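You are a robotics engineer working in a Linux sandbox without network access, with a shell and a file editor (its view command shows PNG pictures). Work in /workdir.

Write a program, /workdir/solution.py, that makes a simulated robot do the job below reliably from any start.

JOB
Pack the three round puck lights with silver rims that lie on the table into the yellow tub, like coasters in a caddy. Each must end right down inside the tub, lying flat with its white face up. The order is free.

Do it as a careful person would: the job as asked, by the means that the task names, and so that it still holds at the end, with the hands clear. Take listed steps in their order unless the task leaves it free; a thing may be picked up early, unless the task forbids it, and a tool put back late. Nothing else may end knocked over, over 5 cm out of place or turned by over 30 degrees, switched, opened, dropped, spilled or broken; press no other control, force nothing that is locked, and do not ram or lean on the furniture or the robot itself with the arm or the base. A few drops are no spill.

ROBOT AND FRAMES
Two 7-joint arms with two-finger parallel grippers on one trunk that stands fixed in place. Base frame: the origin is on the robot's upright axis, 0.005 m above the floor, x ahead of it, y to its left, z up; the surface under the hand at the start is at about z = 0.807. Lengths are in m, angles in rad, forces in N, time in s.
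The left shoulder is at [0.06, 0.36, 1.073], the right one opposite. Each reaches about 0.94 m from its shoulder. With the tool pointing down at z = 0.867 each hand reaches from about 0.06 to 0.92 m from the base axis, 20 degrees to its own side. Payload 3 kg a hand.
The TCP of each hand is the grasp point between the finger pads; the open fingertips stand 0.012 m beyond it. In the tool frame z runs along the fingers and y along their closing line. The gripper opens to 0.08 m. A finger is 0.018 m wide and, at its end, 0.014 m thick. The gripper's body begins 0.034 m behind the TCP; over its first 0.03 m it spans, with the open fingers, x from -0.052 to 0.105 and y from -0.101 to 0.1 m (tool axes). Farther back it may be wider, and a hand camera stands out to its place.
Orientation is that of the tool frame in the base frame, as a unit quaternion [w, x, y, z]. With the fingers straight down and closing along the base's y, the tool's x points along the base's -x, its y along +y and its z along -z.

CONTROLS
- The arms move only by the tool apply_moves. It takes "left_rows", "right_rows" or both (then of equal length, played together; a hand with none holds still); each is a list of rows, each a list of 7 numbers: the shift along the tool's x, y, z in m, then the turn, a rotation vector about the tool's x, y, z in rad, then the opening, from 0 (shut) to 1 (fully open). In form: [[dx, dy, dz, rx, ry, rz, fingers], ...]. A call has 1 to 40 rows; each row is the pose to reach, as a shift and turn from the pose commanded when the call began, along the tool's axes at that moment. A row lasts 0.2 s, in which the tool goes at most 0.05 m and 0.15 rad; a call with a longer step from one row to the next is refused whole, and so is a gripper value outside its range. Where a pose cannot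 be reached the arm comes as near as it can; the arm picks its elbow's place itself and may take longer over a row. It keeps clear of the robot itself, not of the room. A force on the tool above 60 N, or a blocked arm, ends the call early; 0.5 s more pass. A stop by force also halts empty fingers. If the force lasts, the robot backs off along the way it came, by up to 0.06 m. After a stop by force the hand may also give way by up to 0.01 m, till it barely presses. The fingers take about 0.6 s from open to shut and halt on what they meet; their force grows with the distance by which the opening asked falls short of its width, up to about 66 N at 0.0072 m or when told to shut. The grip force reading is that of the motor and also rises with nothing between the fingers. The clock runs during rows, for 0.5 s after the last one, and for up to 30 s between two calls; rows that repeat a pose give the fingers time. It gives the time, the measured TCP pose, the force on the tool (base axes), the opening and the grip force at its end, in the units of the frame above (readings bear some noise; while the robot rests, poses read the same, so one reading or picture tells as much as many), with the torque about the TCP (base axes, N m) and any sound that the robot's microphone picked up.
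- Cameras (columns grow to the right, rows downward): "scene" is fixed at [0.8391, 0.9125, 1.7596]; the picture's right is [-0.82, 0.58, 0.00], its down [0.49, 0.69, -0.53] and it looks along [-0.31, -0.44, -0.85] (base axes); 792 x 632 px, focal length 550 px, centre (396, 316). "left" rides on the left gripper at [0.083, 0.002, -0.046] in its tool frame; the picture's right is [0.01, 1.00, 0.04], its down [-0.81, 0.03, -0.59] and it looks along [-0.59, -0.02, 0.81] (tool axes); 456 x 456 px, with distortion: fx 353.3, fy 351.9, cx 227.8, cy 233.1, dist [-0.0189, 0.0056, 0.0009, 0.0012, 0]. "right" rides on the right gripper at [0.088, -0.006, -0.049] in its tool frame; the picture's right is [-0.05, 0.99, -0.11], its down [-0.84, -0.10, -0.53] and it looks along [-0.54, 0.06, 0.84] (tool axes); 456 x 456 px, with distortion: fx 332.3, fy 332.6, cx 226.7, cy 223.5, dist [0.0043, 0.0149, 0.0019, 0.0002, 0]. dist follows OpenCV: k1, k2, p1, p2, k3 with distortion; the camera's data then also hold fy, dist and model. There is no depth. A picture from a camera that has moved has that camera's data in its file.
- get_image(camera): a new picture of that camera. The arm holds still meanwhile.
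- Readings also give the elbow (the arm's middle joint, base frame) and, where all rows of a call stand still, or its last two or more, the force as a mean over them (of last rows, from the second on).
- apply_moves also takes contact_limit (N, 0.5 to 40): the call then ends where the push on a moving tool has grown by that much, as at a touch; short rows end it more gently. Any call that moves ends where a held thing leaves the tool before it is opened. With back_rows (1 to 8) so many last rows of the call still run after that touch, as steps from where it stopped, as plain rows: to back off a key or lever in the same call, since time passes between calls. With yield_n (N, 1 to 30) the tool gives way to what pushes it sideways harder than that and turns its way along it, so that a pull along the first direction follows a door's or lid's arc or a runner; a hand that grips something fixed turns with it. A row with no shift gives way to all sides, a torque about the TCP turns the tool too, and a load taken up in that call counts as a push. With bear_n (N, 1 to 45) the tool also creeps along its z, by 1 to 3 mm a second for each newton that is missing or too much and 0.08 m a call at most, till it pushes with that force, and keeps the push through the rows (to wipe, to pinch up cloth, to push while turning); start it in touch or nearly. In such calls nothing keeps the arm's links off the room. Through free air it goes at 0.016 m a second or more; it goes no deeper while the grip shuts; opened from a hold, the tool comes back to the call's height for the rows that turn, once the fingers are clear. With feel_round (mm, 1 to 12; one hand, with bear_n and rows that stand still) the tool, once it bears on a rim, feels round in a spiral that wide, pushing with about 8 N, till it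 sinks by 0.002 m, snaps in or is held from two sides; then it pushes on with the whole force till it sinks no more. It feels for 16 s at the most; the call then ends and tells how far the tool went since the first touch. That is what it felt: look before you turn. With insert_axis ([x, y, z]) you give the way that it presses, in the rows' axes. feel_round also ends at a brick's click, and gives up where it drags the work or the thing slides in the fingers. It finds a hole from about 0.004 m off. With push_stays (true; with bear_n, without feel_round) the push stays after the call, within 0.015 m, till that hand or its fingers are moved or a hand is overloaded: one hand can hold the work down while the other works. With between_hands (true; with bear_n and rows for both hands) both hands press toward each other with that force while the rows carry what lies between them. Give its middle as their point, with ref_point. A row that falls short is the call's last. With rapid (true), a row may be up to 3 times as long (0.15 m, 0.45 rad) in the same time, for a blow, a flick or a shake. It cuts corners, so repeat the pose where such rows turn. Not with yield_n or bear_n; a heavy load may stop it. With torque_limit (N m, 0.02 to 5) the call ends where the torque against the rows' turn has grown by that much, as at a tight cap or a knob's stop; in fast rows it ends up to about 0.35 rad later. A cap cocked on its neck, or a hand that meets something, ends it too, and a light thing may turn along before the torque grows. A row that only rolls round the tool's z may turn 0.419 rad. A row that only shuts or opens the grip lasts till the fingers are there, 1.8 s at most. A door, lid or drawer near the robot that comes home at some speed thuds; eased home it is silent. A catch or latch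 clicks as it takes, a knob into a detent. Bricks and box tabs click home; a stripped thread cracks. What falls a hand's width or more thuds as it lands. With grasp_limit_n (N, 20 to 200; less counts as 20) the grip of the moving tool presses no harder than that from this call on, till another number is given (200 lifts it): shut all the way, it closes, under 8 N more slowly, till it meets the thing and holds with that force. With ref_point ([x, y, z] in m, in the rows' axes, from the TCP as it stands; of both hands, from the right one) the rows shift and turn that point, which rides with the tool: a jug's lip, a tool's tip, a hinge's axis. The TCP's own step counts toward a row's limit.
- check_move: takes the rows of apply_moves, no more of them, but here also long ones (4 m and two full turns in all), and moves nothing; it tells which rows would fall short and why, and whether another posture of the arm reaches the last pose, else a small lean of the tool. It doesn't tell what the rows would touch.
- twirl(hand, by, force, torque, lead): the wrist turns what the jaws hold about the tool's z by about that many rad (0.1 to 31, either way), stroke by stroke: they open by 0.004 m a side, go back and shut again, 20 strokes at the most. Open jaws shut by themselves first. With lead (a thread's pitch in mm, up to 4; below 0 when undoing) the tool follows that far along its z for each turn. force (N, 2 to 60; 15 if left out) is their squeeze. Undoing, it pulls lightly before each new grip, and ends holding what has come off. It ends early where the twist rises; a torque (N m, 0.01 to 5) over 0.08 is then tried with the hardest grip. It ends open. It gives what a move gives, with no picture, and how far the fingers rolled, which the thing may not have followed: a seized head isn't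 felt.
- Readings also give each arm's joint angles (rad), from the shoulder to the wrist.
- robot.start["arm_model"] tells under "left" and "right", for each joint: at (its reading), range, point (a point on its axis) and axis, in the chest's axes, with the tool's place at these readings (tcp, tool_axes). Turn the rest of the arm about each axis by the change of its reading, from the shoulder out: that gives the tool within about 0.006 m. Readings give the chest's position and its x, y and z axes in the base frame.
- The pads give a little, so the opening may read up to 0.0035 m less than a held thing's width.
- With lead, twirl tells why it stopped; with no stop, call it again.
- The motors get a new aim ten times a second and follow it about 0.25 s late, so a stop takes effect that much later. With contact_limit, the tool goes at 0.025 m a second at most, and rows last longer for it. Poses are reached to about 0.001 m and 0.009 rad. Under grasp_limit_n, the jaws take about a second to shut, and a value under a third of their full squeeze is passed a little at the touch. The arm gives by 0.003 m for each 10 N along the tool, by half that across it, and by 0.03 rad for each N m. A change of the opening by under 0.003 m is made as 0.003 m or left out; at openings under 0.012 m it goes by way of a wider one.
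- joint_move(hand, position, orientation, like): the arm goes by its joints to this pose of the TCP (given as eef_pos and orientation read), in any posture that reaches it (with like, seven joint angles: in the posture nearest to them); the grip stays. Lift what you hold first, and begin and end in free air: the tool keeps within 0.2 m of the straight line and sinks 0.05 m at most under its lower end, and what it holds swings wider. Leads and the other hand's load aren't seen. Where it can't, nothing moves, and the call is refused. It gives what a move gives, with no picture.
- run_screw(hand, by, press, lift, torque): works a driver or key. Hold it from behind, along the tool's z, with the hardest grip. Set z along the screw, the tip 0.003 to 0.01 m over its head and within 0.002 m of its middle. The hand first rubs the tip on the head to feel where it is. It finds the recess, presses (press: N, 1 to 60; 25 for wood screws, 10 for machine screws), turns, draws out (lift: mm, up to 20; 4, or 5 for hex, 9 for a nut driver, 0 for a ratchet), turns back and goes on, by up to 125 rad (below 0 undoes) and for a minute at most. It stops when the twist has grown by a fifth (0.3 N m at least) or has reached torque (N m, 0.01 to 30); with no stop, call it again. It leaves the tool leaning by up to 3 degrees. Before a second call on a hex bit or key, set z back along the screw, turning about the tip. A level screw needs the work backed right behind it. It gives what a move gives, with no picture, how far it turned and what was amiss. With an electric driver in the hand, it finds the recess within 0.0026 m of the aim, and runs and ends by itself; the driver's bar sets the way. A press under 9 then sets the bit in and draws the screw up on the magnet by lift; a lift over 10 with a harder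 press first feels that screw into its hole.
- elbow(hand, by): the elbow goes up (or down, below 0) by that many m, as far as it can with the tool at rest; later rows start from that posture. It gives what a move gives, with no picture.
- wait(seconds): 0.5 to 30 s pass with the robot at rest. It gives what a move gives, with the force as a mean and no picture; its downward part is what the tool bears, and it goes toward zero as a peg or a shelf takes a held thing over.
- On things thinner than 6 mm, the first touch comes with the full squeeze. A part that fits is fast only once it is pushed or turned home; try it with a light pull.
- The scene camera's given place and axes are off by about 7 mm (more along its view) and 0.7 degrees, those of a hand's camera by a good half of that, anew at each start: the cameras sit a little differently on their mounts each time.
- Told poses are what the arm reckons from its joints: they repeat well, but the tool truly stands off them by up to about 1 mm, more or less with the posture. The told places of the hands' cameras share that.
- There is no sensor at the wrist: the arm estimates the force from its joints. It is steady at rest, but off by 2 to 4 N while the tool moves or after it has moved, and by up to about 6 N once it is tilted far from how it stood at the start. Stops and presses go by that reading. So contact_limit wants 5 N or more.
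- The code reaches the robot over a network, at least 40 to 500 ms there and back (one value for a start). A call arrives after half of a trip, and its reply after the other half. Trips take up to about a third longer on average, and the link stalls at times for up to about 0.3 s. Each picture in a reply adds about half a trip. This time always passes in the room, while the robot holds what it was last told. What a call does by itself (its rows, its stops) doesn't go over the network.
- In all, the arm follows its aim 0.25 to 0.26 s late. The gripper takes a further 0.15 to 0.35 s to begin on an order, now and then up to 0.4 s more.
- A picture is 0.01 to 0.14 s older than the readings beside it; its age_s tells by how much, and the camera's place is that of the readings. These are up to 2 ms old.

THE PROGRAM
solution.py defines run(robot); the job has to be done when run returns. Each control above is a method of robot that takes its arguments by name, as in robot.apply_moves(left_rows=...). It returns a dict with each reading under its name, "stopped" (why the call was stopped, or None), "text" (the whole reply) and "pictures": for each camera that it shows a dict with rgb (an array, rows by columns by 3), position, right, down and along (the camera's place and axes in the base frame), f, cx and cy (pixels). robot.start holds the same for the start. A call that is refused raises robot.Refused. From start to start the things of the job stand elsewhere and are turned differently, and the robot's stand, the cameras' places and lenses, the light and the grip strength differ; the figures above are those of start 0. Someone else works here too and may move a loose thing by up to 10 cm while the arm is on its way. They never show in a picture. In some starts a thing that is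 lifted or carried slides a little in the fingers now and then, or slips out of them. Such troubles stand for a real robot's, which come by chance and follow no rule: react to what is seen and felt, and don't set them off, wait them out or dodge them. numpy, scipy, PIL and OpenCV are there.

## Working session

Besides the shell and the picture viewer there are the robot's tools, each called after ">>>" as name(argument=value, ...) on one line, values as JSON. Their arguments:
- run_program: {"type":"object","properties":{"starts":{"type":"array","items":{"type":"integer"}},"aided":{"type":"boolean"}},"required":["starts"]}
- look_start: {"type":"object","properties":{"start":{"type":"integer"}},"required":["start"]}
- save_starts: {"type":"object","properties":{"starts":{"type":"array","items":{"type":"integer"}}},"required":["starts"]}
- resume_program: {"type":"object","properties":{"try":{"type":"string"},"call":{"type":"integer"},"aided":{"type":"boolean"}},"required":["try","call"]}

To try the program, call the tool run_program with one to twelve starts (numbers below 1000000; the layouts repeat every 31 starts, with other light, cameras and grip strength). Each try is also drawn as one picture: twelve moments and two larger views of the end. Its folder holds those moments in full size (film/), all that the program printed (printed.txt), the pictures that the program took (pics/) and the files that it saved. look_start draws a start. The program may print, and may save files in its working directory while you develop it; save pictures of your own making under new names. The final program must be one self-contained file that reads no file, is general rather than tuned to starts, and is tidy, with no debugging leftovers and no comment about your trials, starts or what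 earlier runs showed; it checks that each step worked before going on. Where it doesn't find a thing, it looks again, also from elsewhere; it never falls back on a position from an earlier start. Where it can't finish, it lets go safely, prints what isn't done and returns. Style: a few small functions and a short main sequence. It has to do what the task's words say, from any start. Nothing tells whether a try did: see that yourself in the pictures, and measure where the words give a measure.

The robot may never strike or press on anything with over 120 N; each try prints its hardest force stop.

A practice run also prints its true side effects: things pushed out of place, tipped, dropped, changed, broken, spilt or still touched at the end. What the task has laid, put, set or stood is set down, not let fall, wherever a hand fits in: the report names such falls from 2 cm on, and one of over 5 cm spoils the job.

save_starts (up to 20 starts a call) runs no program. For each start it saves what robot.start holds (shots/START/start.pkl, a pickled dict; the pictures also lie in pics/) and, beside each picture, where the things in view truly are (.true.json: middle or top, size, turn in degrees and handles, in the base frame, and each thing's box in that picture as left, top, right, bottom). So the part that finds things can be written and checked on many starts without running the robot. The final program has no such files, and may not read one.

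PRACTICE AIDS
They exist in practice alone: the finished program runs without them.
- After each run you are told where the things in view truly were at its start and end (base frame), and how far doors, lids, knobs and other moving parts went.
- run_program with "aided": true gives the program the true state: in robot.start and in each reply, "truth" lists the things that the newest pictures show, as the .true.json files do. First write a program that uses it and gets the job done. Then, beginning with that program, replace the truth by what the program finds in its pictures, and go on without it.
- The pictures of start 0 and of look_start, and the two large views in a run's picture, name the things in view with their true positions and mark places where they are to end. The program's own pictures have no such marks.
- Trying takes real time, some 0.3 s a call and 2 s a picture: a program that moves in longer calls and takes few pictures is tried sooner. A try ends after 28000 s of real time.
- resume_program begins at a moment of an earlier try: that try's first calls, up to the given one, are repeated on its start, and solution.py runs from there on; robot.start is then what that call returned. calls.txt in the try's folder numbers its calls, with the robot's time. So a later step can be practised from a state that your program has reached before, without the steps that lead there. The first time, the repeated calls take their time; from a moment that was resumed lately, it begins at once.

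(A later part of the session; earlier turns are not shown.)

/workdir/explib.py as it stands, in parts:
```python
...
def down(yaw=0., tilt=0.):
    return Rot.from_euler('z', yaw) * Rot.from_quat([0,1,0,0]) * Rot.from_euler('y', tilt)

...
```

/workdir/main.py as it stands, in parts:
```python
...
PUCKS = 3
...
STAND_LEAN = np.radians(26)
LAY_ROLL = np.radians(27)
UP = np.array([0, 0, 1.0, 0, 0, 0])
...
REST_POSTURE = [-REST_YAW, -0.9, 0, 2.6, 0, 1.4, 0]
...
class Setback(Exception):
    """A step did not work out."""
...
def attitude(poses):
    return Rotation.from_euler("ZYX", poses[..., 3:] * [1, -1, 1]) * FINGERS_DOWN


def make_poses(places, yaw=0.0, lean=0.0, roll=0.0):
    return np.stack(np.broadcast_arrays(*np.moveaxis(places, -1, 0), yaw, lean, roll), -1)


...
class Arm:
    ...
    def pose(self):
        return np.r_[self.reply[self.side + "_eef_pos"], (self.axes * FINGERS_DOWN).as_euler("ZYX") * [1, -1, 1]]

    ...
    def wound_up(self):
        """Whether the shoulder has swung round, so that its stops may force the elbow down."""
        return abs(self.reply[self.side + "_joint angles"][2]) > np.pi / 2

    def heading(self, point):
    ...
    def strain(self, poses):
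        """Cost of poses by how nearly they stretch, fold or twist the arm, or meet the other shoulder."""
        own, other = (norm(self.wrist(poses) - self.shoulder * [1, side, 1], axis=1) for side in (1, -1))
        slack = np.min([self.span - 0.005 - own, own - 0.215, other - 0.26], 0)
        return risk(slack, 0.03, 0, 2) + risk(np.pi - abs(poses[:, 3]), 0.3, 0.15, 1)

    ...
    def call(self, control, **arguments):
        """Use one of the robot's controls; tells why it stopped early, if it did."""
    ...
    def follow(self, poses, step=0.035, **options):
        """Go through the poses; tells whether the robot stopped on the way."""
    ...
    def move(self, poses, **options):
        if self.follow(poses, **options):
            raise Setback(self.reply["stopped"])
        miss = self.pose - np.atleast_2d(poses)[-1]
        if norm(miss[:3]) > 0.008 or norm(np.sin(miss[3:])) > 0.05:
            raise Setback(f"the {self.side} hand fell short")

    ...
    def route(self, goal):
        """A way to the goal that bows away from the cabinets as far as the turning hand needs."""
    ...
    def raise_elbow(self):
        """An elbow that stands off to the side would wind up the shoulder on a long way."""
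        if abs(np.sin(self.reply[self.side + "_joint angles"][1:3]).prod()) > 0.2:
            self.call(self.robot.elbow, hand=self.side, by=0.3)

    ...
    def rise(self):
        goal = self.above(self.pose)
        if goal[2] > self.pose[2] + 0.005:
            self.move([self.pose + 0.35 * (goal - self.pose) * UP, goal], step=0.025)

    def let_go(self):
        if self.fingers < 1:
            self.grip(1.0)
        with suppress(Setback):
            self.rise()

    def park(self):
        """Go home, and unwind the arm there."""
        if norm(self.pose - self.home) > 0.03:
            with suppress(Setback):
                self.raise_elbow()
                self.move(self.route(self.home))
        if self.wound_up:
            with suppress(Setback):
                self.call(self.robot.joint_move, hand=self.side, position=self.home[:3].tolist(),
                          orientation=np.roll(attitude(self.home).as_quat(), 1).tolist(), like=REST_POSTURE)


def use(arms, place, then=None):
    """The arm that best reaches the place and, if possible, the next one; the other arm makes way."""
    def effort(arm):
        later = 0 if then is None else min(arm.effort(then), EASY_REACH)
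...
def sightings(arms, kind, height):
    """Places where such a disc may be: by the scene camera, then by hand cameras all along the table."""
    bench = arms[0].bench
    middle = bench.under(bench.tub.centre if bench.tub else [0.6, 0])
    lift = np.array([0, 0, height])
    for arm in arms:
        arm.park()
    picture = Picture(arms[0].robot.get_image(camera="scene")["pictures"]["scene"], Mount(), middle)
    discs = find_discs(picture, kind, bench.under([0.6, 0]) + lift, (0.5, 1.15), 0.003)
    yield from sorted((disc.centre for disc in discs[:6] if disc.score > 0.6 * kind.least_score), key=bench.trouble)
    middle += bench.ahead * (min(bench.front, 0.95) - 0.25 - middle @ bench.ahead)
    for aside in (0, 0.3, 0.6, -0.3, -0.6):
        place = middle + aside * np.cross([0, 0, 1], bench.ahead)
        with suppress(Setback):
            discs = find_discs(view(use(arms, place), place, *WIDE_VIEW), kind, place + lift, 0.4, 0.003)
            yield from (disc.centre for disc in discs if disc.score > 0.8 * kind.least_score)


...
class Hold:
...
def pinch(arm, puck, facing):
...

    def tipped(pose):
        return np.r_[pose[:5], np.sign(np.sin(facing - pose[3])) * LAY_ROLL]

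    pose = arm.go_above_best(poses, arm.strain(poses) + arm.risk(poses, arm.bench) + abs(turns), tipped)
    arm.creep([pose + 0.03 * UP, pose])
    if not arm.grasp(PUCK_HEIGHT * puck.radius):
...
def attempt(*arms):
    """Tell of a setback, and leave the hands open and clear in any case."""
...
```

```bash
cd /workdir && cat debug_tail.py mk.sh seg.sh; cat story.py | head -50
```

```text
# ======== debugging hooks (practice only)
import functools as _ft, time as _time, traceback as _tb
np.set_printoptions(precision=4, suppress=True, linewidth=200)
_S = {"n": 0, "t": 0, "truth": [], "pic": 0}
def _tr():
    return ' '.join(('P' if t['name'][0]=='p' else 'T')+str(t['centre']).replace(' ','')+(('/%s'%t.get('tilt','skew')) if t.get('tilt',1) else '') for t in _S['truth'] if t['name'] in ('puck light','yellow tub'))
class _Proxy:
    def __init__(s, r): s._r=r; s.start=r.start; s.Refused=r.Refused
    def __getattr__(s, k):
        f=getattr(s._r,k)
        def g(**kw):
            out=f(**kw); _S['n']+=1; _S['t']=out.get('t',_S['t'])
            if out.get('truth'): _S['truth']=out['truth']
            if k=='get_image':
                import pickle
                c=kw['camera']; d=dict(out['pictures'][c]); d['rgb']=cv2.imencode('.png',np.asarray(d['rgb']))[1]
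                pickle.dump(dict(data=d,cam=c,truth=out.get('truth'),reply=_S.get('reply')),open('p%03d_%s.pkl'%(_S['n'],c),'wb'))
            elif k!='check_move':
                _S['reply']={a:b for a,b in out.items() if a not in('pictures','truth')}
                side=kw.get('hand') or ('left' if 'left_rows' in kw else 'right')
                extra=[l for l in out['text'].split('\n') if not l.startswith(('left','right','chest','t:','stopped'))]
                print('      #%d t=%.1f %s'%(_S['n'],_S['t'],side[0]),out[side+'_eef_pos'],'F',out[side+'_force'],'op',out[side+'_opening'],'q',out[side+'_joint angles'],(out['stopped'] or '')[:110],*extra)
            elif 'fall short' in out['text']: print('      check:',out['text'][:60],'...',out['text'][-150:])
            return out
        return g
def _wrap(name, show):
    f=globals().get(name)
    if f is None: return
    @_ft.wraps(f)
    def g(*a,**k):
        n=_S['n']
        try: out=f(*a,**k)
        except Setback as e:
            print('  !',name,'#%d-%d'%(n,_S['n']),e,'|',_tr()); raise
        print('  >',name,'#%d-%d'%(n,_S['n']),show(a,out),'|',_tr()); return out
    globals()[name]=g
_wrap('spot',lambda a,o:(a[1].name,o.centre,round(float(o.radius),4),round(float(o.score),2)))
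_ls=least_squares
def least_squares(*a,**k):
    r=_ls(*a,**k); _S['cost']=r.cost; return r
_wrap('triangulate',lambda a,o:(a[2].name,o.centre,round(float(o.radius),4),'cost %.1f'%_S['cost'],a[0][0].mount.error))
_wrap('choose_hold',lambda a,o:(a[0].side,np.degrees(o.poses[o.costs.argmin(),3:]).round(),'cost %.2f'%o.costs.min(),'grip' if o.grips else o.sequel(0)[:2],'front %.1f %.3f gap %.3f'%(np.degrees(np.arcsin(a[0].bench.ahead[1])),a[0].bench.front,a[0].bench.front-a[1].centre@a[0].bench.ahead)))
for _n in ('draw_out','pick','put_in_tub','set_down','pass_on','stand_up','find_face','pinch','lay_in'): _wrap(_n,lambda a,o:(o,'table %.4f'%a[0].bench.height))
for _n in ('count_packed','seat','face_up','find_tub','has_slid'): _wrap(_n,lambda a,o:o)
_wrap('free_places',lambda a,o:(len(o[0]),int(np.isfinite(o[1]).sum()),o[0][o[1].argmin()],o[1].min()))
_wrap('spot_face',lambda a,o:(o[0].centre,round(float(o[0].score),2),round(np.degrees(o[1]-a[2]))))
_run=run
def run(robot):
    t0=_time.process_time()
    try: _run(_Proxy(robot))
    except Exception: print('CRASH',_tb.format_exc())
    print('cpu %.0f'%(_time.process_time()-t0)); print(' '*3000)
#!/bin/sh
cd /workdir; cat main.py debug_tail.py > solution.py; python3 -c "import solution"
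#!/bin/sh
# seg.sh RUN START FROM TO
awk -v a=$3 -v b=$4 '{ if (match($0,/#[0-9]+(-[0-9]+)?/)) { s=substr($0,RSTART+1,RLENGTH-1); sub(/.*-/,"",s); n=s+0 } if (n>=a && n<=b) print }' runs/$1_start$2/printed.txt | sed 's/array//g; s/np.float..//g; s/stopped in row/row/; s/(\(left\|right\) hand): the//; s/Disc(centre=//' | sed "${5:-s/ q \[[^]]*\]//}" | tr -s ' ' | cut -c1-${W:-190}
"""story.py RUN [start]: compact account of the steps of a try."""
import sys,glob,re,numpy as np
num=r'-?\d+\.?\d*(?:e-?\d+)?'
def things(l):
    t=l.split(' | ')[-1] if ' | ' in l else ''
    P=[(np.array(eval(a)),b) for a,b in re.findall(r'P(\[[^\]]*\])(/\w+)?',t)]; T=re.findall(r'T(\[[^\]]*\])',t)
    return P,(np.array(eval(T[0])) if T else None)
mm=lambda v:str((np.asarray(v)*1000).round().astype(int)).replace(' ',',').replace('[,','[').replace(',,',',').replace(',,',',')
for d in sorted(glob.glob('runs/%s_start%s'%(sys.argv[1],sys.argv[2] if len(sys.argv)>2 else '*'))):
    out=[]; T0=None; pk=None; Tb=None
    for l in open(d+'/printed.txt'):
        P,T=things(l); head=l.split(' | ')[0]
        if T0 is None: T0=T
        v=[float(x) for x in re.findall(num,re.sub(r'#\d+-\d+|float\d\d','',head))]
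        n=(re.findall(r'#\d+-(\d+)',head) or [''])[0]
        near=lambda c:min(P,key=lambda p:np.linalg.norm(p[0][:2]-c[:2])) if P else None
        if l.startswith('  > count_packed'): out.append('\n #%s n=%.1f'%(n,v[0]))
        elif l.startswith('  stands'): w=l.split(); out.append('%s%s st=%s'%(w[1][0],w[2][0],min(v) if v else 'inf'))
        elif l.startswith('  > free_places'): out.append('free(%d,%s)'%(v[1],'%.1f'%v[5] if len(v)>5 else 'inf'))
        elif l.startswith('  > pick'): pk=np.array(v[:3]); out.append('pick(%.2f,%.2f,y%d,l%d)'%(v[0],v[1],np.degrees(v[3]),round(np.degrees(v[4]))))
        elif l.startswith('  > pass_on'): out.append('passed')
        elif l.startswith('  > draw_out'): out.append('drawn')
        elif l.startswith('  > find_face'):
            p=near(np.array(v[:3])); out.append('face(%.2f'%v[4]+(' rolled %d err%s'%(np.linalg.norm(p[0][:2]-pk[:2])*1000,mm(v[:2]-p[0][:2])) if p else ' off %d'%(np.linalg.norm(v[:2]-pk[:2])*1000))+')'); Tb=T
        elif l.startswith('  > lay_in'): out.append('LAID'+(' tub'+mm((T-T0)[:2]) if T is not None and T0 is not None else ''))
        elif l.startswith('  ! ') and not l.startswith('  ! spot') and not (out and out[-1].startswith('!')): out.append('!%s#%s'%(l.split()[1],n))
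        elif l.startswith('Setback'): out.append('<'+re.sub(r'stopped in row \d+ \(\w+ hand\): ','',l[9:].strip())[:48]+'>')
        elif l.startswith(('Not done','CRASH','cpu')) or 'Error' in l: out.append(l.strip())
    print(' '.join(['==',d[5:],*out]).replace('<the held thing left the tool; the commanded pose>','SLIP').replace('<the puck slipped out of the fingers>','SLIP'))
```

```bash
cd /workdir && python3 story.py 031 24 | cut -c1-1500; W=230 ./seg.sh 031 24 520 560 's/ F \[[^]]*\]//' | head -70
```

```text
== 031_start24 
 #31 n=0.0 ll st=inf free(26,2.3) pick(0.63,0.16,y-88,l0) passed ll st=1.3 pick(0.38,-0.16,y-168,l26) face(1.00 rolled 2 err[-1,-1]) LAID tub[-3,-1] 
 #150 n=1.1 ll st=3.5 pick(0.83,0.36,y-100,l26) face(0.99 rolled 2 err[0,0]) LAID tub[-2,-1] 
 #220 n=2.1 ll st=inf free(6,2.9) pick(0.44,-0.02,y-75,l0) passed ll st=2.6 pick(0.66,-0.04,y-154,l26) face(1.00 rolled 1 err[0,0]) !lay_in#316 SLIP !find_face#352 <no puck stands on edge> 
 #361 n=2.1 rr st=inf free(7,6.4) pick(0.58,-0.07,y49,l0) passed rr st=inf free(7,5.7) pick(0.36,-0.16,y33,l0) passed rr st=inf free(12,6.2) pick(0.42,-0.22,y21,l0) passed rr st=2.5 pick(0.38,-0.16,y-108,l26) !stand_up#542 SLIP 
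 #556 n=2.1 ll st=2.4 pick(0.38,-0.16,y-168,l26) !stand_up#670 <the force on the tool passed its limit at 69 N (> !count_packed#704 <the left hand finds no clear pose> !find_tub#954 <the tub is not found> !find_tub#1204 <the tub is not found> !find_tub#1454 <the tub is not found> !find_tub#1669 <the tub is not found> !find_tub#1919 <the tub is not found> !find_tub#2169 <the tub is not found> !find_tub#2384 <the tub is not found> !find_tub#2634 <the tub is not found> !find_tub#2884 <the tub is not found> !find_tub#3134 <the tub is not found> !find_tub#3384 <the tub is not found> !find_tub#3599 <the tub is not found> !find_tub#3814 <the tub is not found> !find_tub#4029 <the tub is not found> !find_tub#4244 <the tub is not found> !find_tub#4494 <the tub is not found> !find_tub#4709 <the tub is not found> !find_tub#4959 <the tub is not found> Not done: 2 of 3 puck lights are seen to lie flat in the tub. cpu 58
 #520 t=841.0 r [0.4038, -0.1435, 0.9502] op 0.0798 q [0.424, -0.147, 0.136, 2.548, 0.031, 0.913, -0.019] 
 > spot #521-521 ('puck', ([ 0.3806, -0.1594, 0.8236]), 0.033, 1.0) | P[0.381,-0.16,0.818]/180 P[0.496,0.075,0.822] P[0.5,0.081,0.835] T[0.498,0.078,0.846]
 > triangulate #521-521 ('puck', ([ 0.3806, -0.1594, 0.8236]), 0.0331, 'cost 0.6', ([-0.0018, -0.0002, -0.0032, 0.0044, 0.0073, 0.0023])) | P[0.381,-0.16,0.818]/180 P[0.496,0.075,0.822] P[0.5,0.081,0.835] T[0.498,0.078,0.846]
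 #523 t=844.2 r [0.2658, -0.231, 1.1514] op 0.0798 q [0.469, -1.058, 0.058, 2.69, 0.052, 1.506, -0.063] 
 #526 t=846.7 r [0.3014, -0.1614, 1.0789] op 0.0798 q [0.353, -0.805, 0.297, 2.728, 0.23, 1.21, 0.449] 
 #528 t=848.4 r [0.3017, -0.1616, 1.0787] op 0.0798 q [0.522, -0.778, 0.148, 2.735, 0.115, 1.187, 0.552] 
 #530 t=851.5 r [0.3434, -0.2292, 1.0798] op 0.0798 q [0.653, -0.791, -0.197, 2.733, -0.152, 1.194, -0.517] 
 stands right right [2.5 inf inf inf inf inf inf inf inf inf inf inf inf inf inf inf inf inf]
 #533 t=855.8 r [0.3632, -0.1935, 1.0011] op 0.0798 q [0.278, -0.641, 0.332, 2.887, -0.01, 0.74, 1.035] 
 #534 t=859.0 r [0.3802, -0.1587, 0.927] op 0.0798 q [-0.834, -0.785, 1.515, 2.489, 0.511, 1.183, 2.077] 
 #535 t=862.4 r [0.3804, -0.1596, 0.8627] op 0.0798 q [-0.949, -1.004, 1.707, 2.485, 0.803, 1.164, 1.922] 
 > spot #536-536 ('puck', ([ 0.3813, -0.1618, 0.8236]), 0.0336, 0.96) | P[0.381,-0.16,0.818]/180 P[0.496,0.075,0.822] P[0.5,0.081,0.835] T[0.498,0.078,0.846]
 #537 t=864.2 r [0.3809, -0.1593, 0.8479] op 0.0798 q [-0.976, -1.011, 1.754, 2.484, 0.836, 1.134, 1.927] 
 #538 t=868.7 r [0.38, -0.1601, 0.8277] op 0.0798 q [-1.014, -1.019, 1.819, 2.477, 0.869, 1.1, 1.916] row 18 force on the tool changed by as much as was asked; the commanded pose now 
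 #539 t=869.7 r [0.3809, -0.1589, 0.8304] op 0.0798 q [-1.012, -1.018, 1.81, 2.471, 0.862, 1.112, 1.925] 
 #540 t=872.0 r [0.3809, -0.1589, 0.8304] op 0.0644 q [-1.012, -1.018, 1.81, 2.471, 0.862, 1.11, 1.925] 
 > pick #531-540 (([ 0.3809, -0.1589, 0.8304, -1.8863, 0.4539, -0.0029]), 'table 0.8125') | P[0.38,-0.16,0.818]/180 P[0.496,0.075,0.822] P[0.5,0.081,0.835] T[0.498,0.078,0.846]
 #541 t=875.5 r [0.3771, -0.1701, 0.8594] op 0.0 q [-1.112, -0.316, 1.496, 2.896, 2.046, 1.059, 0.471] row 13 held thing left the tool; the commanded pose is now the measured one
 #542 t=876.6 r [0.377, -0.17, 0.8593] op 0.0 q [-1.112, -0.316, 1.496, 2.896, 2.044, 1.059, 0.473] 
 ! stand_up #531-542 the puck slipped out of the fingers | P[0.384,-0.158,0.818]/180 P[0.496,0.075,0.822] P[0.5,0.081,0.835] T[0.498,0.078,0.846]
Setback: the puck slipped out of the fingers
 #543 t=878.4 r [0.377, -0.1701, 0.8593] op 0.0795 q [-1.112, -0.316, 1.496, 2.896, 2.044, 1.059, 0.473] 
 #544 t=879.8 r [0.3769, -0.1705, 0.9279] op 0.0795 q [-0.663, -0.627, 1.058, 2.969, 1.923, 1.189, 0.791] 
 #545 t=881.8 r [0.377, -0.1701, 0.9277] op 0.0795 q [0.096, -0.323, 0.269, 2.939, 1.812, 0.785, 0.663] 
 #546 t=886.4 r [0.343, -0.2674, 0.9721] op 0.0795 q [1.395, -0.972, -1.382, 2.613, 2.854, -0.571, -1.134] 
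 #547 t=888.0 l [0.2426, 0.5759, 1.1138] op 0.0795 q [-0.84, -0.904, -0.024, 2.717, -0.017, 1.33, 0.017] 
 #549 t=894.0 l [0.4933, 0.0395, 0.9584] op 0.0795 q [0.147, 0.183, 0.543, 2.159, -0.316, 0.93, -0.904] 
 > spot #550-550 ('tub', ([0.4977, 0.078 , 0.8815]), 0.0483, 0.83) | P[0.384,-0.158,0.818]/180 P[0.496,0.075,0.822] P[0.5,0.081,0.835] T[0.498,0.078,0.846]
 #552 t=897.6 l [0.546, 0.0514, 0.9625] op 0.0795 q [0.201, 0.318, 0.393, 1.932, -0.131, 1.094, 0.087] 
 > spot #553-553 ('tub', ([0.4979, 0.0781, 0.8815]), 0.048, 0.66) | P[0.384,-0.158,0.818]/180 P[0.496,0.075,0.822] P[0.5,0.081,0.835] T[0.498,0.078,0.846]
 #555 t=901.3 l [0.5269, 0.105, 0.9593] op 0.0795 q [0.185, 0.14, 0.278, 2.194, 0.159, 0.895, 1.002] 
 > spot #556-556 ('tub', ([0.4979, 0.078 , 0.8815]), 0.048, 0.81) | P[0.384,-0.158,0.818]/180 P[0.496,0.075,0.822] P[0.5,0.081,0.835] T[0.498,0.078,0.846]
 > triangulate #556-556 ('tub', ([0.4978, 0.078 , 0.8817]), 0.0479, 'cost 0.0', ([ 0.0005, -0.0034, 0.0003, 0.0015, -0.0068, -0.0012])) | P[0.384,-0.158,0.818]/180 P[0.496,0.075,0.822] P[0.5,0.081,0.835] T[0.498,0.078,0.846]
 > count_packed #544-556 2.0500000000000003 | P[0.384,-0.158,0.818]/180 P[0.496,0.075,0.822] P[0.5,0.081,0.835] T[0.498,0.078,0.846]
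 #557 t=906.4 l [0.2382, 0.5738, 1.1147] op 0.0795 q [-0.45, -0.983, -0.333, 2.717, -0.276, 1.384, 0.283] 
 #558 t=907.4 r [0.3432, -0.2673, 0.9718] op 0.0795 q [1.395, -0.974, -1.384, 2.615, 2.85, -0.571, -1.131] 
 #559 t=908.4 r [0.3426, -0.2684, 0.9719] op 0.0795 q [1.389, -0.976, -1.382, 2.616, 2.848, -0.572, -1.131] 
```

```bash
cd /workdir && W=230 ./seg.sh 031 24 560 710 's/ F \[[^]]*\]//' | grep -v '> spot' | cut -c1-200 | uniq -c -w 40 | head -90
```

```text
      1  #561 t=910.2 r [0.3427, -0.2684, 0.9719] op 0.0795 q [1.389, -0.976, -1.382, 2.616, 2.848, -0.572, -1.131] 
      4  check: right hand would fall short: row 1, 2, 3, 4, 5, 6, 7, 8, 9, ... , 15, 16, 17, 18 (row 1: joint 5, 6 at its end (1 is at the shoulder); short by 0.006 m and 0.0 rad; another posture of the arm 
      1  #566 t=912.5 r [0.3427, -0.2684, 0.9719] op 0.0795 q [1.389, -0.976, -1.382, 2.616, 2.848, -0.572, -1.131] 
      1  #567 t=913.5 r [0.3414, -0.2696, 0.9729] op 0.0795 q [1.377, -0.983, -1.375, 2.621, 2.847, -0.572, -1.136] 
      1  #568 t=914.6 r [0.3416, -0.2696, 0.9729] op 0.0795 q [1.379, -0.983, -1.375, 2.621, 2.847, -0.572, -1.136] 
     25  check: right hand would fall short: row 1, 2, 3, 4, 5, 6, 7, 8, 9, ... , 15, 16, 17, 18 (row 1: joint 5, 6 at its end (1 is at the shoulder); short by 0.006 m and 0.0 rad; another posture of the arm 
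      1  #594 t=922.6 r [0.3416, -0.2696, 0.9729] op 0.0795 q [1.379, -0.983, -1.375, 2.621, 2.847, -0.572, -1.136] 
      1  #595 t=923.6 r [0.3404, -0.271, 0.9736] op 0.0795 q [1.37, -0.984, -1.37, 2.623, 2.847, -0.578, -1.136] 
      1  #596 t=925.0 l [0.2394, 0.5735, 1.1147] op 0.0795 q [-0.775, -0.925, -0.079, 2.724, -0.063, 1.34, 0.065] 
      1  #598 t=928.9 l [0.4272, 0.3529, 1.0242] op 0.0795 q [-0.194, -0.611, 0.229, 2.817, 0.195, 0.763, -0.157] 
      1  ! spot #599-599 no puck is seen near [0.51 0.34 0.82] | P[0.384,-0.158,0.818]/180 P[0.5,0.081,0.835] T[0.498,0.078,0.846]
      1  #600 t=932.9 l [0.2413, 0.574, 1.114] op 0.0795 q [-0.778, -0.922, -0.07, 2.724, -0.061, 1.333, 0.065] 
      1  #601 t=934.0 r [0.3404, -0.271, 0.9735] op 0.0795 q [1.37, -0.986, -1.37, 2.623, 2.845, -0.578, -1.136] 
      4  check: right hand would fall short: row 4, 5, 6, 7, 8, 9, 10, 11, 1 ... 15, 16, 17, 18 (row 4: joint 5, 6 at its end (1 is at the shoulder); short by 0.018 m and 0.227 rad; another posture of the arm
      1  #606 t=936.2 r [0.3404, -0.271, 0.9735] op 0.0795 q [1.37, -0.986, -1.37, 2.623, 2.845, -0.578, -1.136] 
      1  #607 t=937.2 r [0.3394, -0.2722, 0.9739] op 0.0795 q [1.358, -0.984, -1.367, 2.63, 2.847, -0.574, -1.133] 
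      1  #608 t=938.3 r [0.3395, -0.2722, 0.9739] op 0.0795 q [1.358, -0.984, -1.367, 2.63, 2.847, -0.574, -1.133] 
     25  check: right hand would fall short: row 4, 5, 6, 7, 8, 9, 10, 11, 1 ... 15, 16, 17, 18 (row 4: joint 5, 6 at its end (1 is at the shoulder); short by 0.018 m and 0.227 rad; another posture of the arm
      1  #634 t=946.6 r [0.3395, -0.2722, 0.9739] op 0.0795 q [1.358, -0.984, -1.367, 2.63, 2.847, -0.574, -1.133] 
      1  #635 t=947.6 r [0.339, -0.2731, 0.975] op 0.0795 q [1.347, -0.99, -1.36, 2.634, 2.843, -0.574, -1.136] 
      1  #637 t=953.0 l [0.3028, -0.0606, 1.0092] op 0.0795 q [0.323, -0.297, 0.766, 2.601, 0.449, 0.442, -0.326] 
      1  #639 t=955.0 l [0.3036, -0.06, 1.0092] op 0.0795 q [0.616, -0.244, 0.454, 2.613, 0.246, 0.408, -0.185] 
      1  #641 t=957.5 l [0.3939, -0.1211, 0.9508] op 0.0795 q [0.592, 0.278, 0.386, 2.054, -0.136, 0.838, -0.653] 
      1  #644 t=961.4 l [0.407, -0.1614, 0.9606] op 0.0795 q [0.791, 0.356, 0.209, 1.892, -0.098, 0.901, 0.733] 
      1  #647 t=964.1 l [0.4031, -0.179, 0.9501] op 0.0795 q [0.74, 0.513, 0.312, 1.66, -0.157, 1.168, 0.086] 
      1  > triangulate #648-648 ('puck', ([ 0.3843, -0.1575, 0.8249]), 0.0336, 'cost 0.3', ([ 0.0005, -0.0035, 0.0005, 0.0014, -0.0069, -0.0007])) | P[0.384,-0.158,0.818]/180 P[0.5,0.081,0.835] T[0.498,0.078,
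      1  #650 t=967.3 l [0.3158, -0.0418, 1.1499] op 0.0795 q [0.649, -0.279, 0.321, 2.155, 0.087, 1.25, -0.079] 
      1  #653 t=969.8 l [0.3854, -0.0803, 1.0796] op 0.0795 q [0.648, -0.005, 0.286, 2.053, 0.002, 1.098, -0.6] 
      1  #656 t=973.1 l [0.3171, -0.1171, 1.0777] op 0.0795 q [0.702, -0.021, 0.374, 2.075, 0.007, 1.089, 0.588] 
      1  stands left left [inf inf inf 2.4 3. inf inf inf inf inf inf inf inf inf inf inf inf inf]
      1  #659 t=979.0 l [0.384, -0.1582, 0.9272] op 0.0795 q [0.518, 0.506, 0.438, 1.801, 0.229, 1.087, -2.143] 
      1  #660 t=982.4 l [0.3844, -0.1577, 0.8631] op 0.0795 q [0.531, 0.611, 0.424, 1.824, 0.209, 0.96, -2.152] 
      1  #662 t=984.2 l [0.384, -0.1571, 0.8472] op 0.0795 q [0.559, 0.635, 0.394, 1.822, 0.222, 0.939, -2.176] 
      1  #663 t=988.4 l [0.3844, -0.1574, 0.8275] op 0.0795 q [0.571, 0.674, 0.384, 1.813, 0.202, 0.911, -2.169] row 17 force on the tool changed by as much as was asked; the commanded pose now l
      1  #664 t=989.4 l [0.3841, -0.1574, 0.8307] op 0.0795 q [0.56, 0.668, 0.393, 1.813, 0.209, 0.918, -2.183] 
      1  #665 t=991.5 l [0.3842, -0.1574, 0.8307] op 0.0652 q [0.562, 0.67, 0.393, 1.813, 0.209, 0.916, -2.183] 
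      1  > pick #657-665 (([ 0.3842, -0.1574, 0.8307, -2.9385, 0.4546, 0.0024]), 'table 0.8123') | P[0.384,-0.157,0.818]/180 P[0.5,0.081,0.835] T[0.498,0.078,0.846]
      1  #666 t=995.1 l [0.3728, -0.1602, 0.8581] op 0.0652 q [1.552, 0.611, -0.305, 1.986, -1.253, 1.014, -0.665] 
      1  #667 t=998.4 l [0.3723, -0.1597, 0.8449] op 0.0652 q [1.548, 0.639, -0.3, 1.977, -1.264, 1.007, -0.649] row 13 force on the tool changed by as much as was asked; the commanded pose now l
      1  #668 t=1000.0 l [0.3724, -0.1597, 0.8449] op 0.0801 q [1.548, 0.639, -0.3, 1.977, -1.264, 1.007, -0.649] 
      1  #669 t=1005.8 l [0.373, -0.1589, 0.8804] op 0.0801 q [1.555, 0.564, -0.302, 2.004, -1.262, 1.047, -0.705] 
      1  #670 t=1007.4 l [0.3798, -0.1485, 0.9129] op 0.0801 q [1.559, 0.522, -0.295, 2.005, -1.253, 1.162, -0.84] row 4 force on the tool passed its limit at 69 N (the readings are from after the stops so fa
      1  ! stand_up #657-670 row 4 force on the tool passed its limit at 69 N (the readings are from after the stop) (hand on the other arm); the commanded pose is now the measured one | P[0.386,-0.168,0.845]
      1 Setback: row 4 force on the tool passed its limit at 69 N (the readings are from after the stop) (hand on the other arm); the commanded pose is now the measured one
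      1  #671 t=1008.6 l [0.3804, -0.1463, 0.923] op 0.0801 q [1.569, 0.513, -0.298, 2.005, -1.258, 1.203, -0.873] stops so far: 1, the hardest at 69 N
      1  #672 t=1009.9 r [0.3452, -0.2717, 0.9942] op 0.0795 q [1.351, -1.016, -1.346, 2.597, 2.892, -0.611, -1.094] stops so far: 1, the hardest at 69 N
      1  #673 t=1011.1 r [0.3453, -0.2717, 0.9943] op 0.0795 q [1.351, -1.016, -1.346, 2.597, 2.894, -0.611, -1.094] stops so far: 1, the hardest at 69 N
      4  check: left hand would fall short: row 8, 9, 10 (row 8: joint 5, 6 ... : row 8, 9, 10 (row 8: joint 5, 6 at its end (1 is at the shoulder); short by 0.013 m and 0.436 rad; another posture of the arm 
      1  #678 t=1016.0 l [0.3222, 0.2504, 1.0124] op 0.0801 q [0.761, -0.525, -0.707, 2.693, -2.857, -0.572, -1.471] stops so far: 1, the hardest at 69 N
      1  #679 t=1017.1 l [0.322, 0.2502, 1.012] op 0.0801 q [0.759, -0.524, -0.703, 2.693, -2.857, -0.572, -1.47] stops so far: 1, the hardest at 69 N
     25  check: left hand would fall short: row 4, 5, 6, 7, 8, 9, 10, 11, 12 ... 15, 16, 17, 18 (row 4: joint 5, 6 at its end (1 is at the shoulder); short by 0.017 m and 0.314 rad; another posture of the arm
      1  ! count_packed #671-704 the left hand finds no clear pose | P[0.386,-0.168,0.845]/90 P[0.5,0.081,0.835] T[0.498,0.078,0.846]
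      1 Setback: the left hand finds no clear pose
      1  #705 t=1025.2 l [0.322, 0.2502, 1.012] op 0.0801 q [0.759, -0.524, -0.703, 2.693, -2.857, -0.572, -1.47] stops so far: 1, the hardest at 69 N
      1  #706 t=1026.2 l [0.3226, 0.2524, 1.012] op 0.0801 q [0.759, -0.524, -0.71, 2.691, -2.859, -0.576, -1.475] stops so far: 1, the hardest at 69 N
      1  #707 t=1027.3 r [0.3461, -0.2716, 0.9904] op 0.0795 q [1.346, -1.014, -1.344, 2.609, 2.876, -0.592, -1.105] stops so far: 1, the hardest at 69 N
      1  #708 t=1028.3 r [0.3461, -0.2716, 0.9904] op 0.0795 q [1.346, -1.014, -1.344, 2.609, 2.876, -0.592, -1.105] stops so far: 1, the hardest at 69 N
      1  #710 t=1030.2 r [0.3461, -0.2716, 0.9904] op 0.0795 q [1.346, -1.014, -1.344, 2.609, 2.876, -0.592, -1.105] stops so far: 1, the hardest at 69 N
```

```bash
cd /workdir && python3 story.py 031 23 | cut -c1-1500; W=260 ./seg.sh 031 23 136 156 's/ F \[[^]]*\]//' | grep -v '> spot' | cut -c1-260; echo; W=260 ./seg.sh 031 23 508 520 's/ F \[[^]]*\]//' | grep -v '> spot' | cut -c1-260
```

```text
== 031_start23 
 #33 n=0.0 free(13,12.6) pick(0.61,0.66,y18,l30) !pass_on#68 SLIP 
 #82 n=0.0 rr st=2.0 pick(0.39,0.30,y-56,l26) face(1.00 rolled 2 err[1,-1]) !lay_in#147 <the right hand fell short> !find_face#194 <no puck stands on edge> 
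 #203 n=0.0 rr st=3.1 pick(0.41,0.29,y-47,l26) face(1.00 rolled 7 err[1,-2]) !lay_in#261 SLIP !find_face#283 <no puck stands on edge> 
 #292 n=0.0 rr st=inf free(23,0.4) pick(0.36,0.31,y85,l0) passed rr st=1.8 pick(0.44,0.24,y-62,l26) face(1.00 rolled 2 err[1,0]) LAID tub[-5,-2] 
 #416 n=1.1 free(31,12.2) pick(0.61,0.66,y18,l30) passed rr st=3.3 pick(0.46,0.28,y-52,l26) face(1.00 rolled 6 err[1,-1]) !pinch#516 <the right hand fell short> face(0.87 rolled 5 err[-24,7]) !pinch#536 <the fingers missed the standing puck> face(0.93 rolled 5 err[16,-16]) !pinch#552 <the fingers missed the standing puck> <a standing puck does not get into the tub> 
 #563 n=1.1 rr st=3.6 free(27,5.6) pick(0.47,0.28,y57,l0) passed rr st=inf free(22,3.4) pick(0.42,0.18,y56,l0) passed rr st=3.2 pick(0.44,0.24,y-62,l26) face(1.00 rolled 0 err[1,0]) LAID tub[-9,-1] 
 #761 n=2.1 rr st=0.6 pick(0.42,-0.07,y158,l26) face(1.00 rolled 2 err[1,-1]) LAID tub[-7,-2] 
 #861 n=3.0 cpu 49
 > find_face #127-136 ((([0.3971, 0.2993, 0.9718]), radius=(0.033804255076254675), score=(1.0)), (-0.9929974507412833)), 'table 0.9380') | P[0.396,0.3,0.973]/90 P[0.612,0.661,0.945] T[0.263,0.183,0.973]
 #138 t=201.9 r [0.3974, 0.2995, 1.054] op 0.0799 q [1.07, 0.667, 0.042, 1.138, -0.024, 1.337, 0.527] 
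 #139 t=204.9 r [0.397, 0.2989, 0.9973] op 0.0799 q [1.068, 0.686, 0.044, 1.255, -0.03, 1.201, 0.536] 
 #140 t=206.7 r [0.397, 0.2989, 0.9974] op 0.013 q [1.068, 0.684, 0.044, 1.255, -0.03, 1.201, 0.536] 
 #141 t=208.7 r [0.3974, 0.299, 0.9969] op 0.013 q [1.244, 1.058, -0.103, 0.606, -0.298, 1.747, 0.593] 
 > pinch #136-141 (None, 'table 0.9380') | P[0.403,0.29,0.975]/63 P[0.612,0.661,0.945] T[0.263,0.183,0.973]
 #142 t=209.6 r [0.3972, 0.2983, 1.0089] op 0.013 q [1.246, 1.126, -0.127, 0.456, -0.281, 1.827, 0.565] 
 #143 t=210.8 r [0.397, 0.2986, 1.0097] op 0.013 q [1.246, 1.124, -0.127, 0.456, -0.279, 1.827, 0.565] 
 #144 t=211.8 r [0.3957, 0.2964, 1.0192] op 0.013 q [1.269, 1.096, -0.195, 0.489, -0.222, 1.824, 0.548] 
 #145 t=212.9 r [0.3953, 0.2965, 1.0199] op 0.013 q [1.269, 1.096, -0.195, 0.485, -0.222, 1.826, 0.548] 
 #146 t=213.9 r [0.3967, 0.2975, 1.0161] op 0.013 q [1.265, 1.122, -0.202, 0.449, -0.213, 1.833, 0.545] 
 #147 t=218.8 r [0.3981, 0.3001, 0.9941] op 0.013 q [1.361, 1.098, -0.454, 0.599, -0.002, 1.731, 0.522] row 21 force on the tool changed by as much as was asked; the commanded pose now 
 ! lay_in #141-147 the right hand fell short | P[0.404,0.291,0.972]/63 P[0.612,0.661,0.945] T[0.263,0.183,0.973]
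Setback: the right hand fell short
 #148 t=220.6 r [0.3982, 0.3004, 0.9935] op 0.0796 q [1.358, 1.107, -0.452, 0.581, 0.0, 1.74, 0.522] 
 #149 t=222.1 r [0.3383, 0.2955, 1.0528] op 0.0796 q [1.473, 0.888, -0.417, 0.819, -0.068, 1.744, 0.583] 
 #150 t=223.0 r [0.3383, 0.2955, 1.0532] op 0.0796 q [1.471, 0.888, -0.415, 0.815, -0.068, 1.745, 0.581] 
 #152 t=227.0 r [0.3993, 0.2163, 1.0905] op 0.0796 q [1.028, 0.295, -0.075, 1.67, 0.398, 1.093, -1.428] 
 #155 t=229.3 r [0.4285, 0.2432, 1.0849] op 0.0796 q [1.161, 0.522, -0.19, 1.306, 0.096, 1.326, -1.138] 
 ! spot_face #156-156 no standing puck is seen | P[0.405,0.293,0.945] P[0.612,0.661,0.945] T[0.263,0.183,0.973]

 #509 t=749.4 r [0.5002, 0.2411, 1.0781] op 0.0799 q [0.604, 0.691, 0.466, 1.124, -0.131, 1.335, -1.23] 
 > find_face #501-510 ((([0.469 , 0.281 , 0.9729]), radius=(0.03484933881764132), score=(0.9965776)), (-0.9175145803127718)), 'table 0.9380') | P[0.255,0.182,0.949] P[0.468,0.282,0.972]/90 T[0.258,0.181,0.973]
 #511 t=751.2 r [0.4997, 0.2412, 1.0788] op 0.0799 q [0.604, 0.689, 0.466, 1.127, -0.131, 1.332, -1.229] 
 #513 t=754.6 r [0.4396, 0.2788, 1.0525] op 0.0799 q [0.915, 0.684, 0.187, 1.126, -0.122, 1.34, 0.435] 
 #514 t=757.9 r [0.4686, 0.2807, 1.0002] op 0.0799 q [0.895, 0.784, 0.176, 1.091, -0.129, 1.276, 0.401] 
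 #515 t=759.7 r [0.4686, 0.2807, 1.0003] op 0.0126 q [0.895, 0.782, 0.176, 1.093, -0.129, 1.276, 0.401] 
 #516 t=761.9 r [0.4687, 0.2801, 1.0002] op 0.0126 q [1.14, 1.108, -0.103, 0.511, -0.288, 1.707, 0.422] 
 ! pinch #510-516 the right hand fell short | P[0.255,0.182,0.949] P[0.475,0.271,0.974]/67 T[0.258,0.181,0.973]
Setback: the right hand fell short
 #517 t=763.8 r [0.469, 0.2801, 0.9996] op 0.0799 q [1.159, 1.096, -0.157, 0.541, -0.248, 1.688, 0.417] 
 #518 t=765.5 r [0.3894, 0.273, 1.0534] op 0.0799 q [1.393, 0.773, -0.347, 1.004, -0.14, 1.593, 0.478] 
 #519 t=766.5 r [0.3892, 0.2732, 1.0535] op 0.0799 q [1.393, 0.773, -0.346, 1.002, -0.138, 1.595, 0.476] 
```

```bash
cd /workdir && cp main.py main_v4c.py && python3 - <<'E'
s=open('main.py').read()
def rep(a,b):
    global s
    assert s.count(a)==1,(s.count(a),a)
    s=s.replace(a,b)
rep('''        """Whether the shoulder has swung round, so that its stops may force the elbow down."""
        return abs(self.reply[self.side + "_joint angles"][2]) > np.pi / 2
''','''        """Whether upper arm or forearm has rolled round, so that its stops may get in the way."""
        return np.abs(self.reply[self.side + "_joint angles"][2:5:2]).max() > np.pi / 2

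    @property
    def at_home(self):
        return norm(self.pose - self.home) < 0.03
''')
rep('''        with suppress(Setback):
            self.rise()

    def park(self):
        """Go home, and unwind the arm there."""
        if norm(self.pose - self.home) > 0.03:
            with suppress(Setback):
                self.raise_elbow()
                self.move(self.route(self.home))
        if self.wound_up:
            with suppress(Setback):
                self.call(self.robot.joint_move, hand=self.side, position=self.home[:3].tolist(),
                          orientation=np.roll(attitude(self.home).as_quat(), 1).tolist(), like=REST_POSTURE)
''','''        with suppress(Setback):
            self.rise()
            if self.pose[4] < -STAND_LEAN:  # turning a hand that leans so far back would wind up the arm
                self.move(np.r_[self.pose[:4], 0, 0])

    def park(self):
        """Go home; by the joints if the arm gets stuck on the way or arrives wound up."""
        if not self.at_home:
            self.raise_elbow()
            self.follow(self.route(self.home))
        if not self.at_home:
            self.follow(np.r_[self.pose[:2], self.home[2], self.pose[3:]])
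        if self.wound_up or not self.at_home:
            self.call(self.robot.joint_move, hand=self.side, position=self.home[:3].tolist(),
                      orientation=np.roll(attitude(self.home).as_quat(), 1).tolist(), like=REST_POSTURE)
        if not self.at_home:
            raise Setback(f"the {self.side} arm does not get out of the way")
''')
rep('''    def tipped(pose):
        return np.r_[pose[:5], np.sign(np.sin(facing - pose[3])) * LAY_ROLL]
''','''    def tipped(pose):
        rolls = np.sign(np.sin(facing - pose[3])) * np.linspace(LAY_ROLL, 0.1 * LAY_ROLL, 4)
        options = make_poses(pose[:3], pose[3], 0, rolls)
        return options[np.argmin(np.maximum(arm.strain(options) + arm.strain(options + 0.08 * UP), 3))]
''')
rep('''    for arm in arms:
        arm.park()
    if packed != PUCKS:''','''    for arm in arms:
        with attempt():
            arm.park()
    if packed != PUCKS:''')
open('main.py','w').write(s)
E
./mk.sh; cat > t_q5.py <<'E'
import sys,glob,re,numpy as np
for d in sorted(glob.glob('runs/0[23][0-9]_start*')):
    if d[5:8]<'029': continue
    out=[]
    for l in open(d+'/printed.txt'):
        m=re.match(r'\s+#(\d+) t=\S+ (\w) \[([^\]]*)\].* q \[([^\]]*)\]',l)
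        if m:
            q=np.array(eval(m.group(4)))
            if abs(q[4])>1.57: out.append('%s%s:%.1f/%.1f'%(m.group(2),m.group(1),q[4],q[5]))
    print(d,len(out),' '.join(out[:14]))
E
python3 t_q5.py
```

```text
runs/029_start1 0 
runs/029_start10 0 
runs/029_start11 0 
runs/029_start4 5 r137:1.7/1.2 r138:1.7/1.2 r139:1.7/1.2 r140:1.6/1.2 r141:1.6/1.2
runs/029_start7 0 
runs/029_start9 0 
runs/030_start10 2 l185:1.6/1.2 l186:1.6/1.2
runs/030_start13 0 
runs/030_start14 0 
runs/030_start15 0 
runs/030_start17 5 r370:1.8/1.1 r371:1.8/1.1 r372:1.8/1.1 r373:1.8/1.1 r374:1.7/1.1
runs/030_start18 5 r139:2.0/1.2 r140:2.0/1.2 r141:2.0/1.2 r142:2.0/1.2 r143:2.0/1.2
runs/030_start21 5 r192:2.2/1.2 r193:2.2/1.2 r194:2.2/1.2 r195:2.2/1.2 r196:2.1/1.2
runs/030_start22 5 l438:1.9/1.1 l439:1.9/1.2 l440:1.9/1.2 l441:1.9/1.1 l442:1.9/1.1
runs/031_start23 0 
runs/031_start24 814 r541:2.0/1.1 r542:2.0/1.1 r543:2.0/1.1 r544:1.9/1.2 r545:1.8/0.8 r546:2.9/-0.6 r558:2.9/-0.6 r559:2.8/-0.6 r561:2.8/-0.6 r566:2.8/-0.6 r567:2.8/-0.6 r568:2.8/-0.6 r594:2.8/-0.6 r595:2.8/-0.6
runs/031_start25 0 
runs/031_start26 0 
runs/031_start27 0 
runs/031_start28 0 
runs/031_start29 0 
runs/031_start30 4 l215:-1.9/0.8 l216:-1.9/0.8 l217:-1.9/0.8 l218:-1.9/0.9
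```

```bash
cd /workdir && python3 - <<'E'
s=open('main.py').read()
a="options[np.argmin(np.maximum(arm.strain(options) + arm.strain(options + 0.08 * UP), 3))]"
assert a in s
s=s.replace(a,"options[np.argmin(sum(arm.strain(options + up * UP).clip(1.5, 4) for up in (0, 0.08)))]")
open('main.py','w').write(s)
E
./mk.sh
```

```text
(no output)
```

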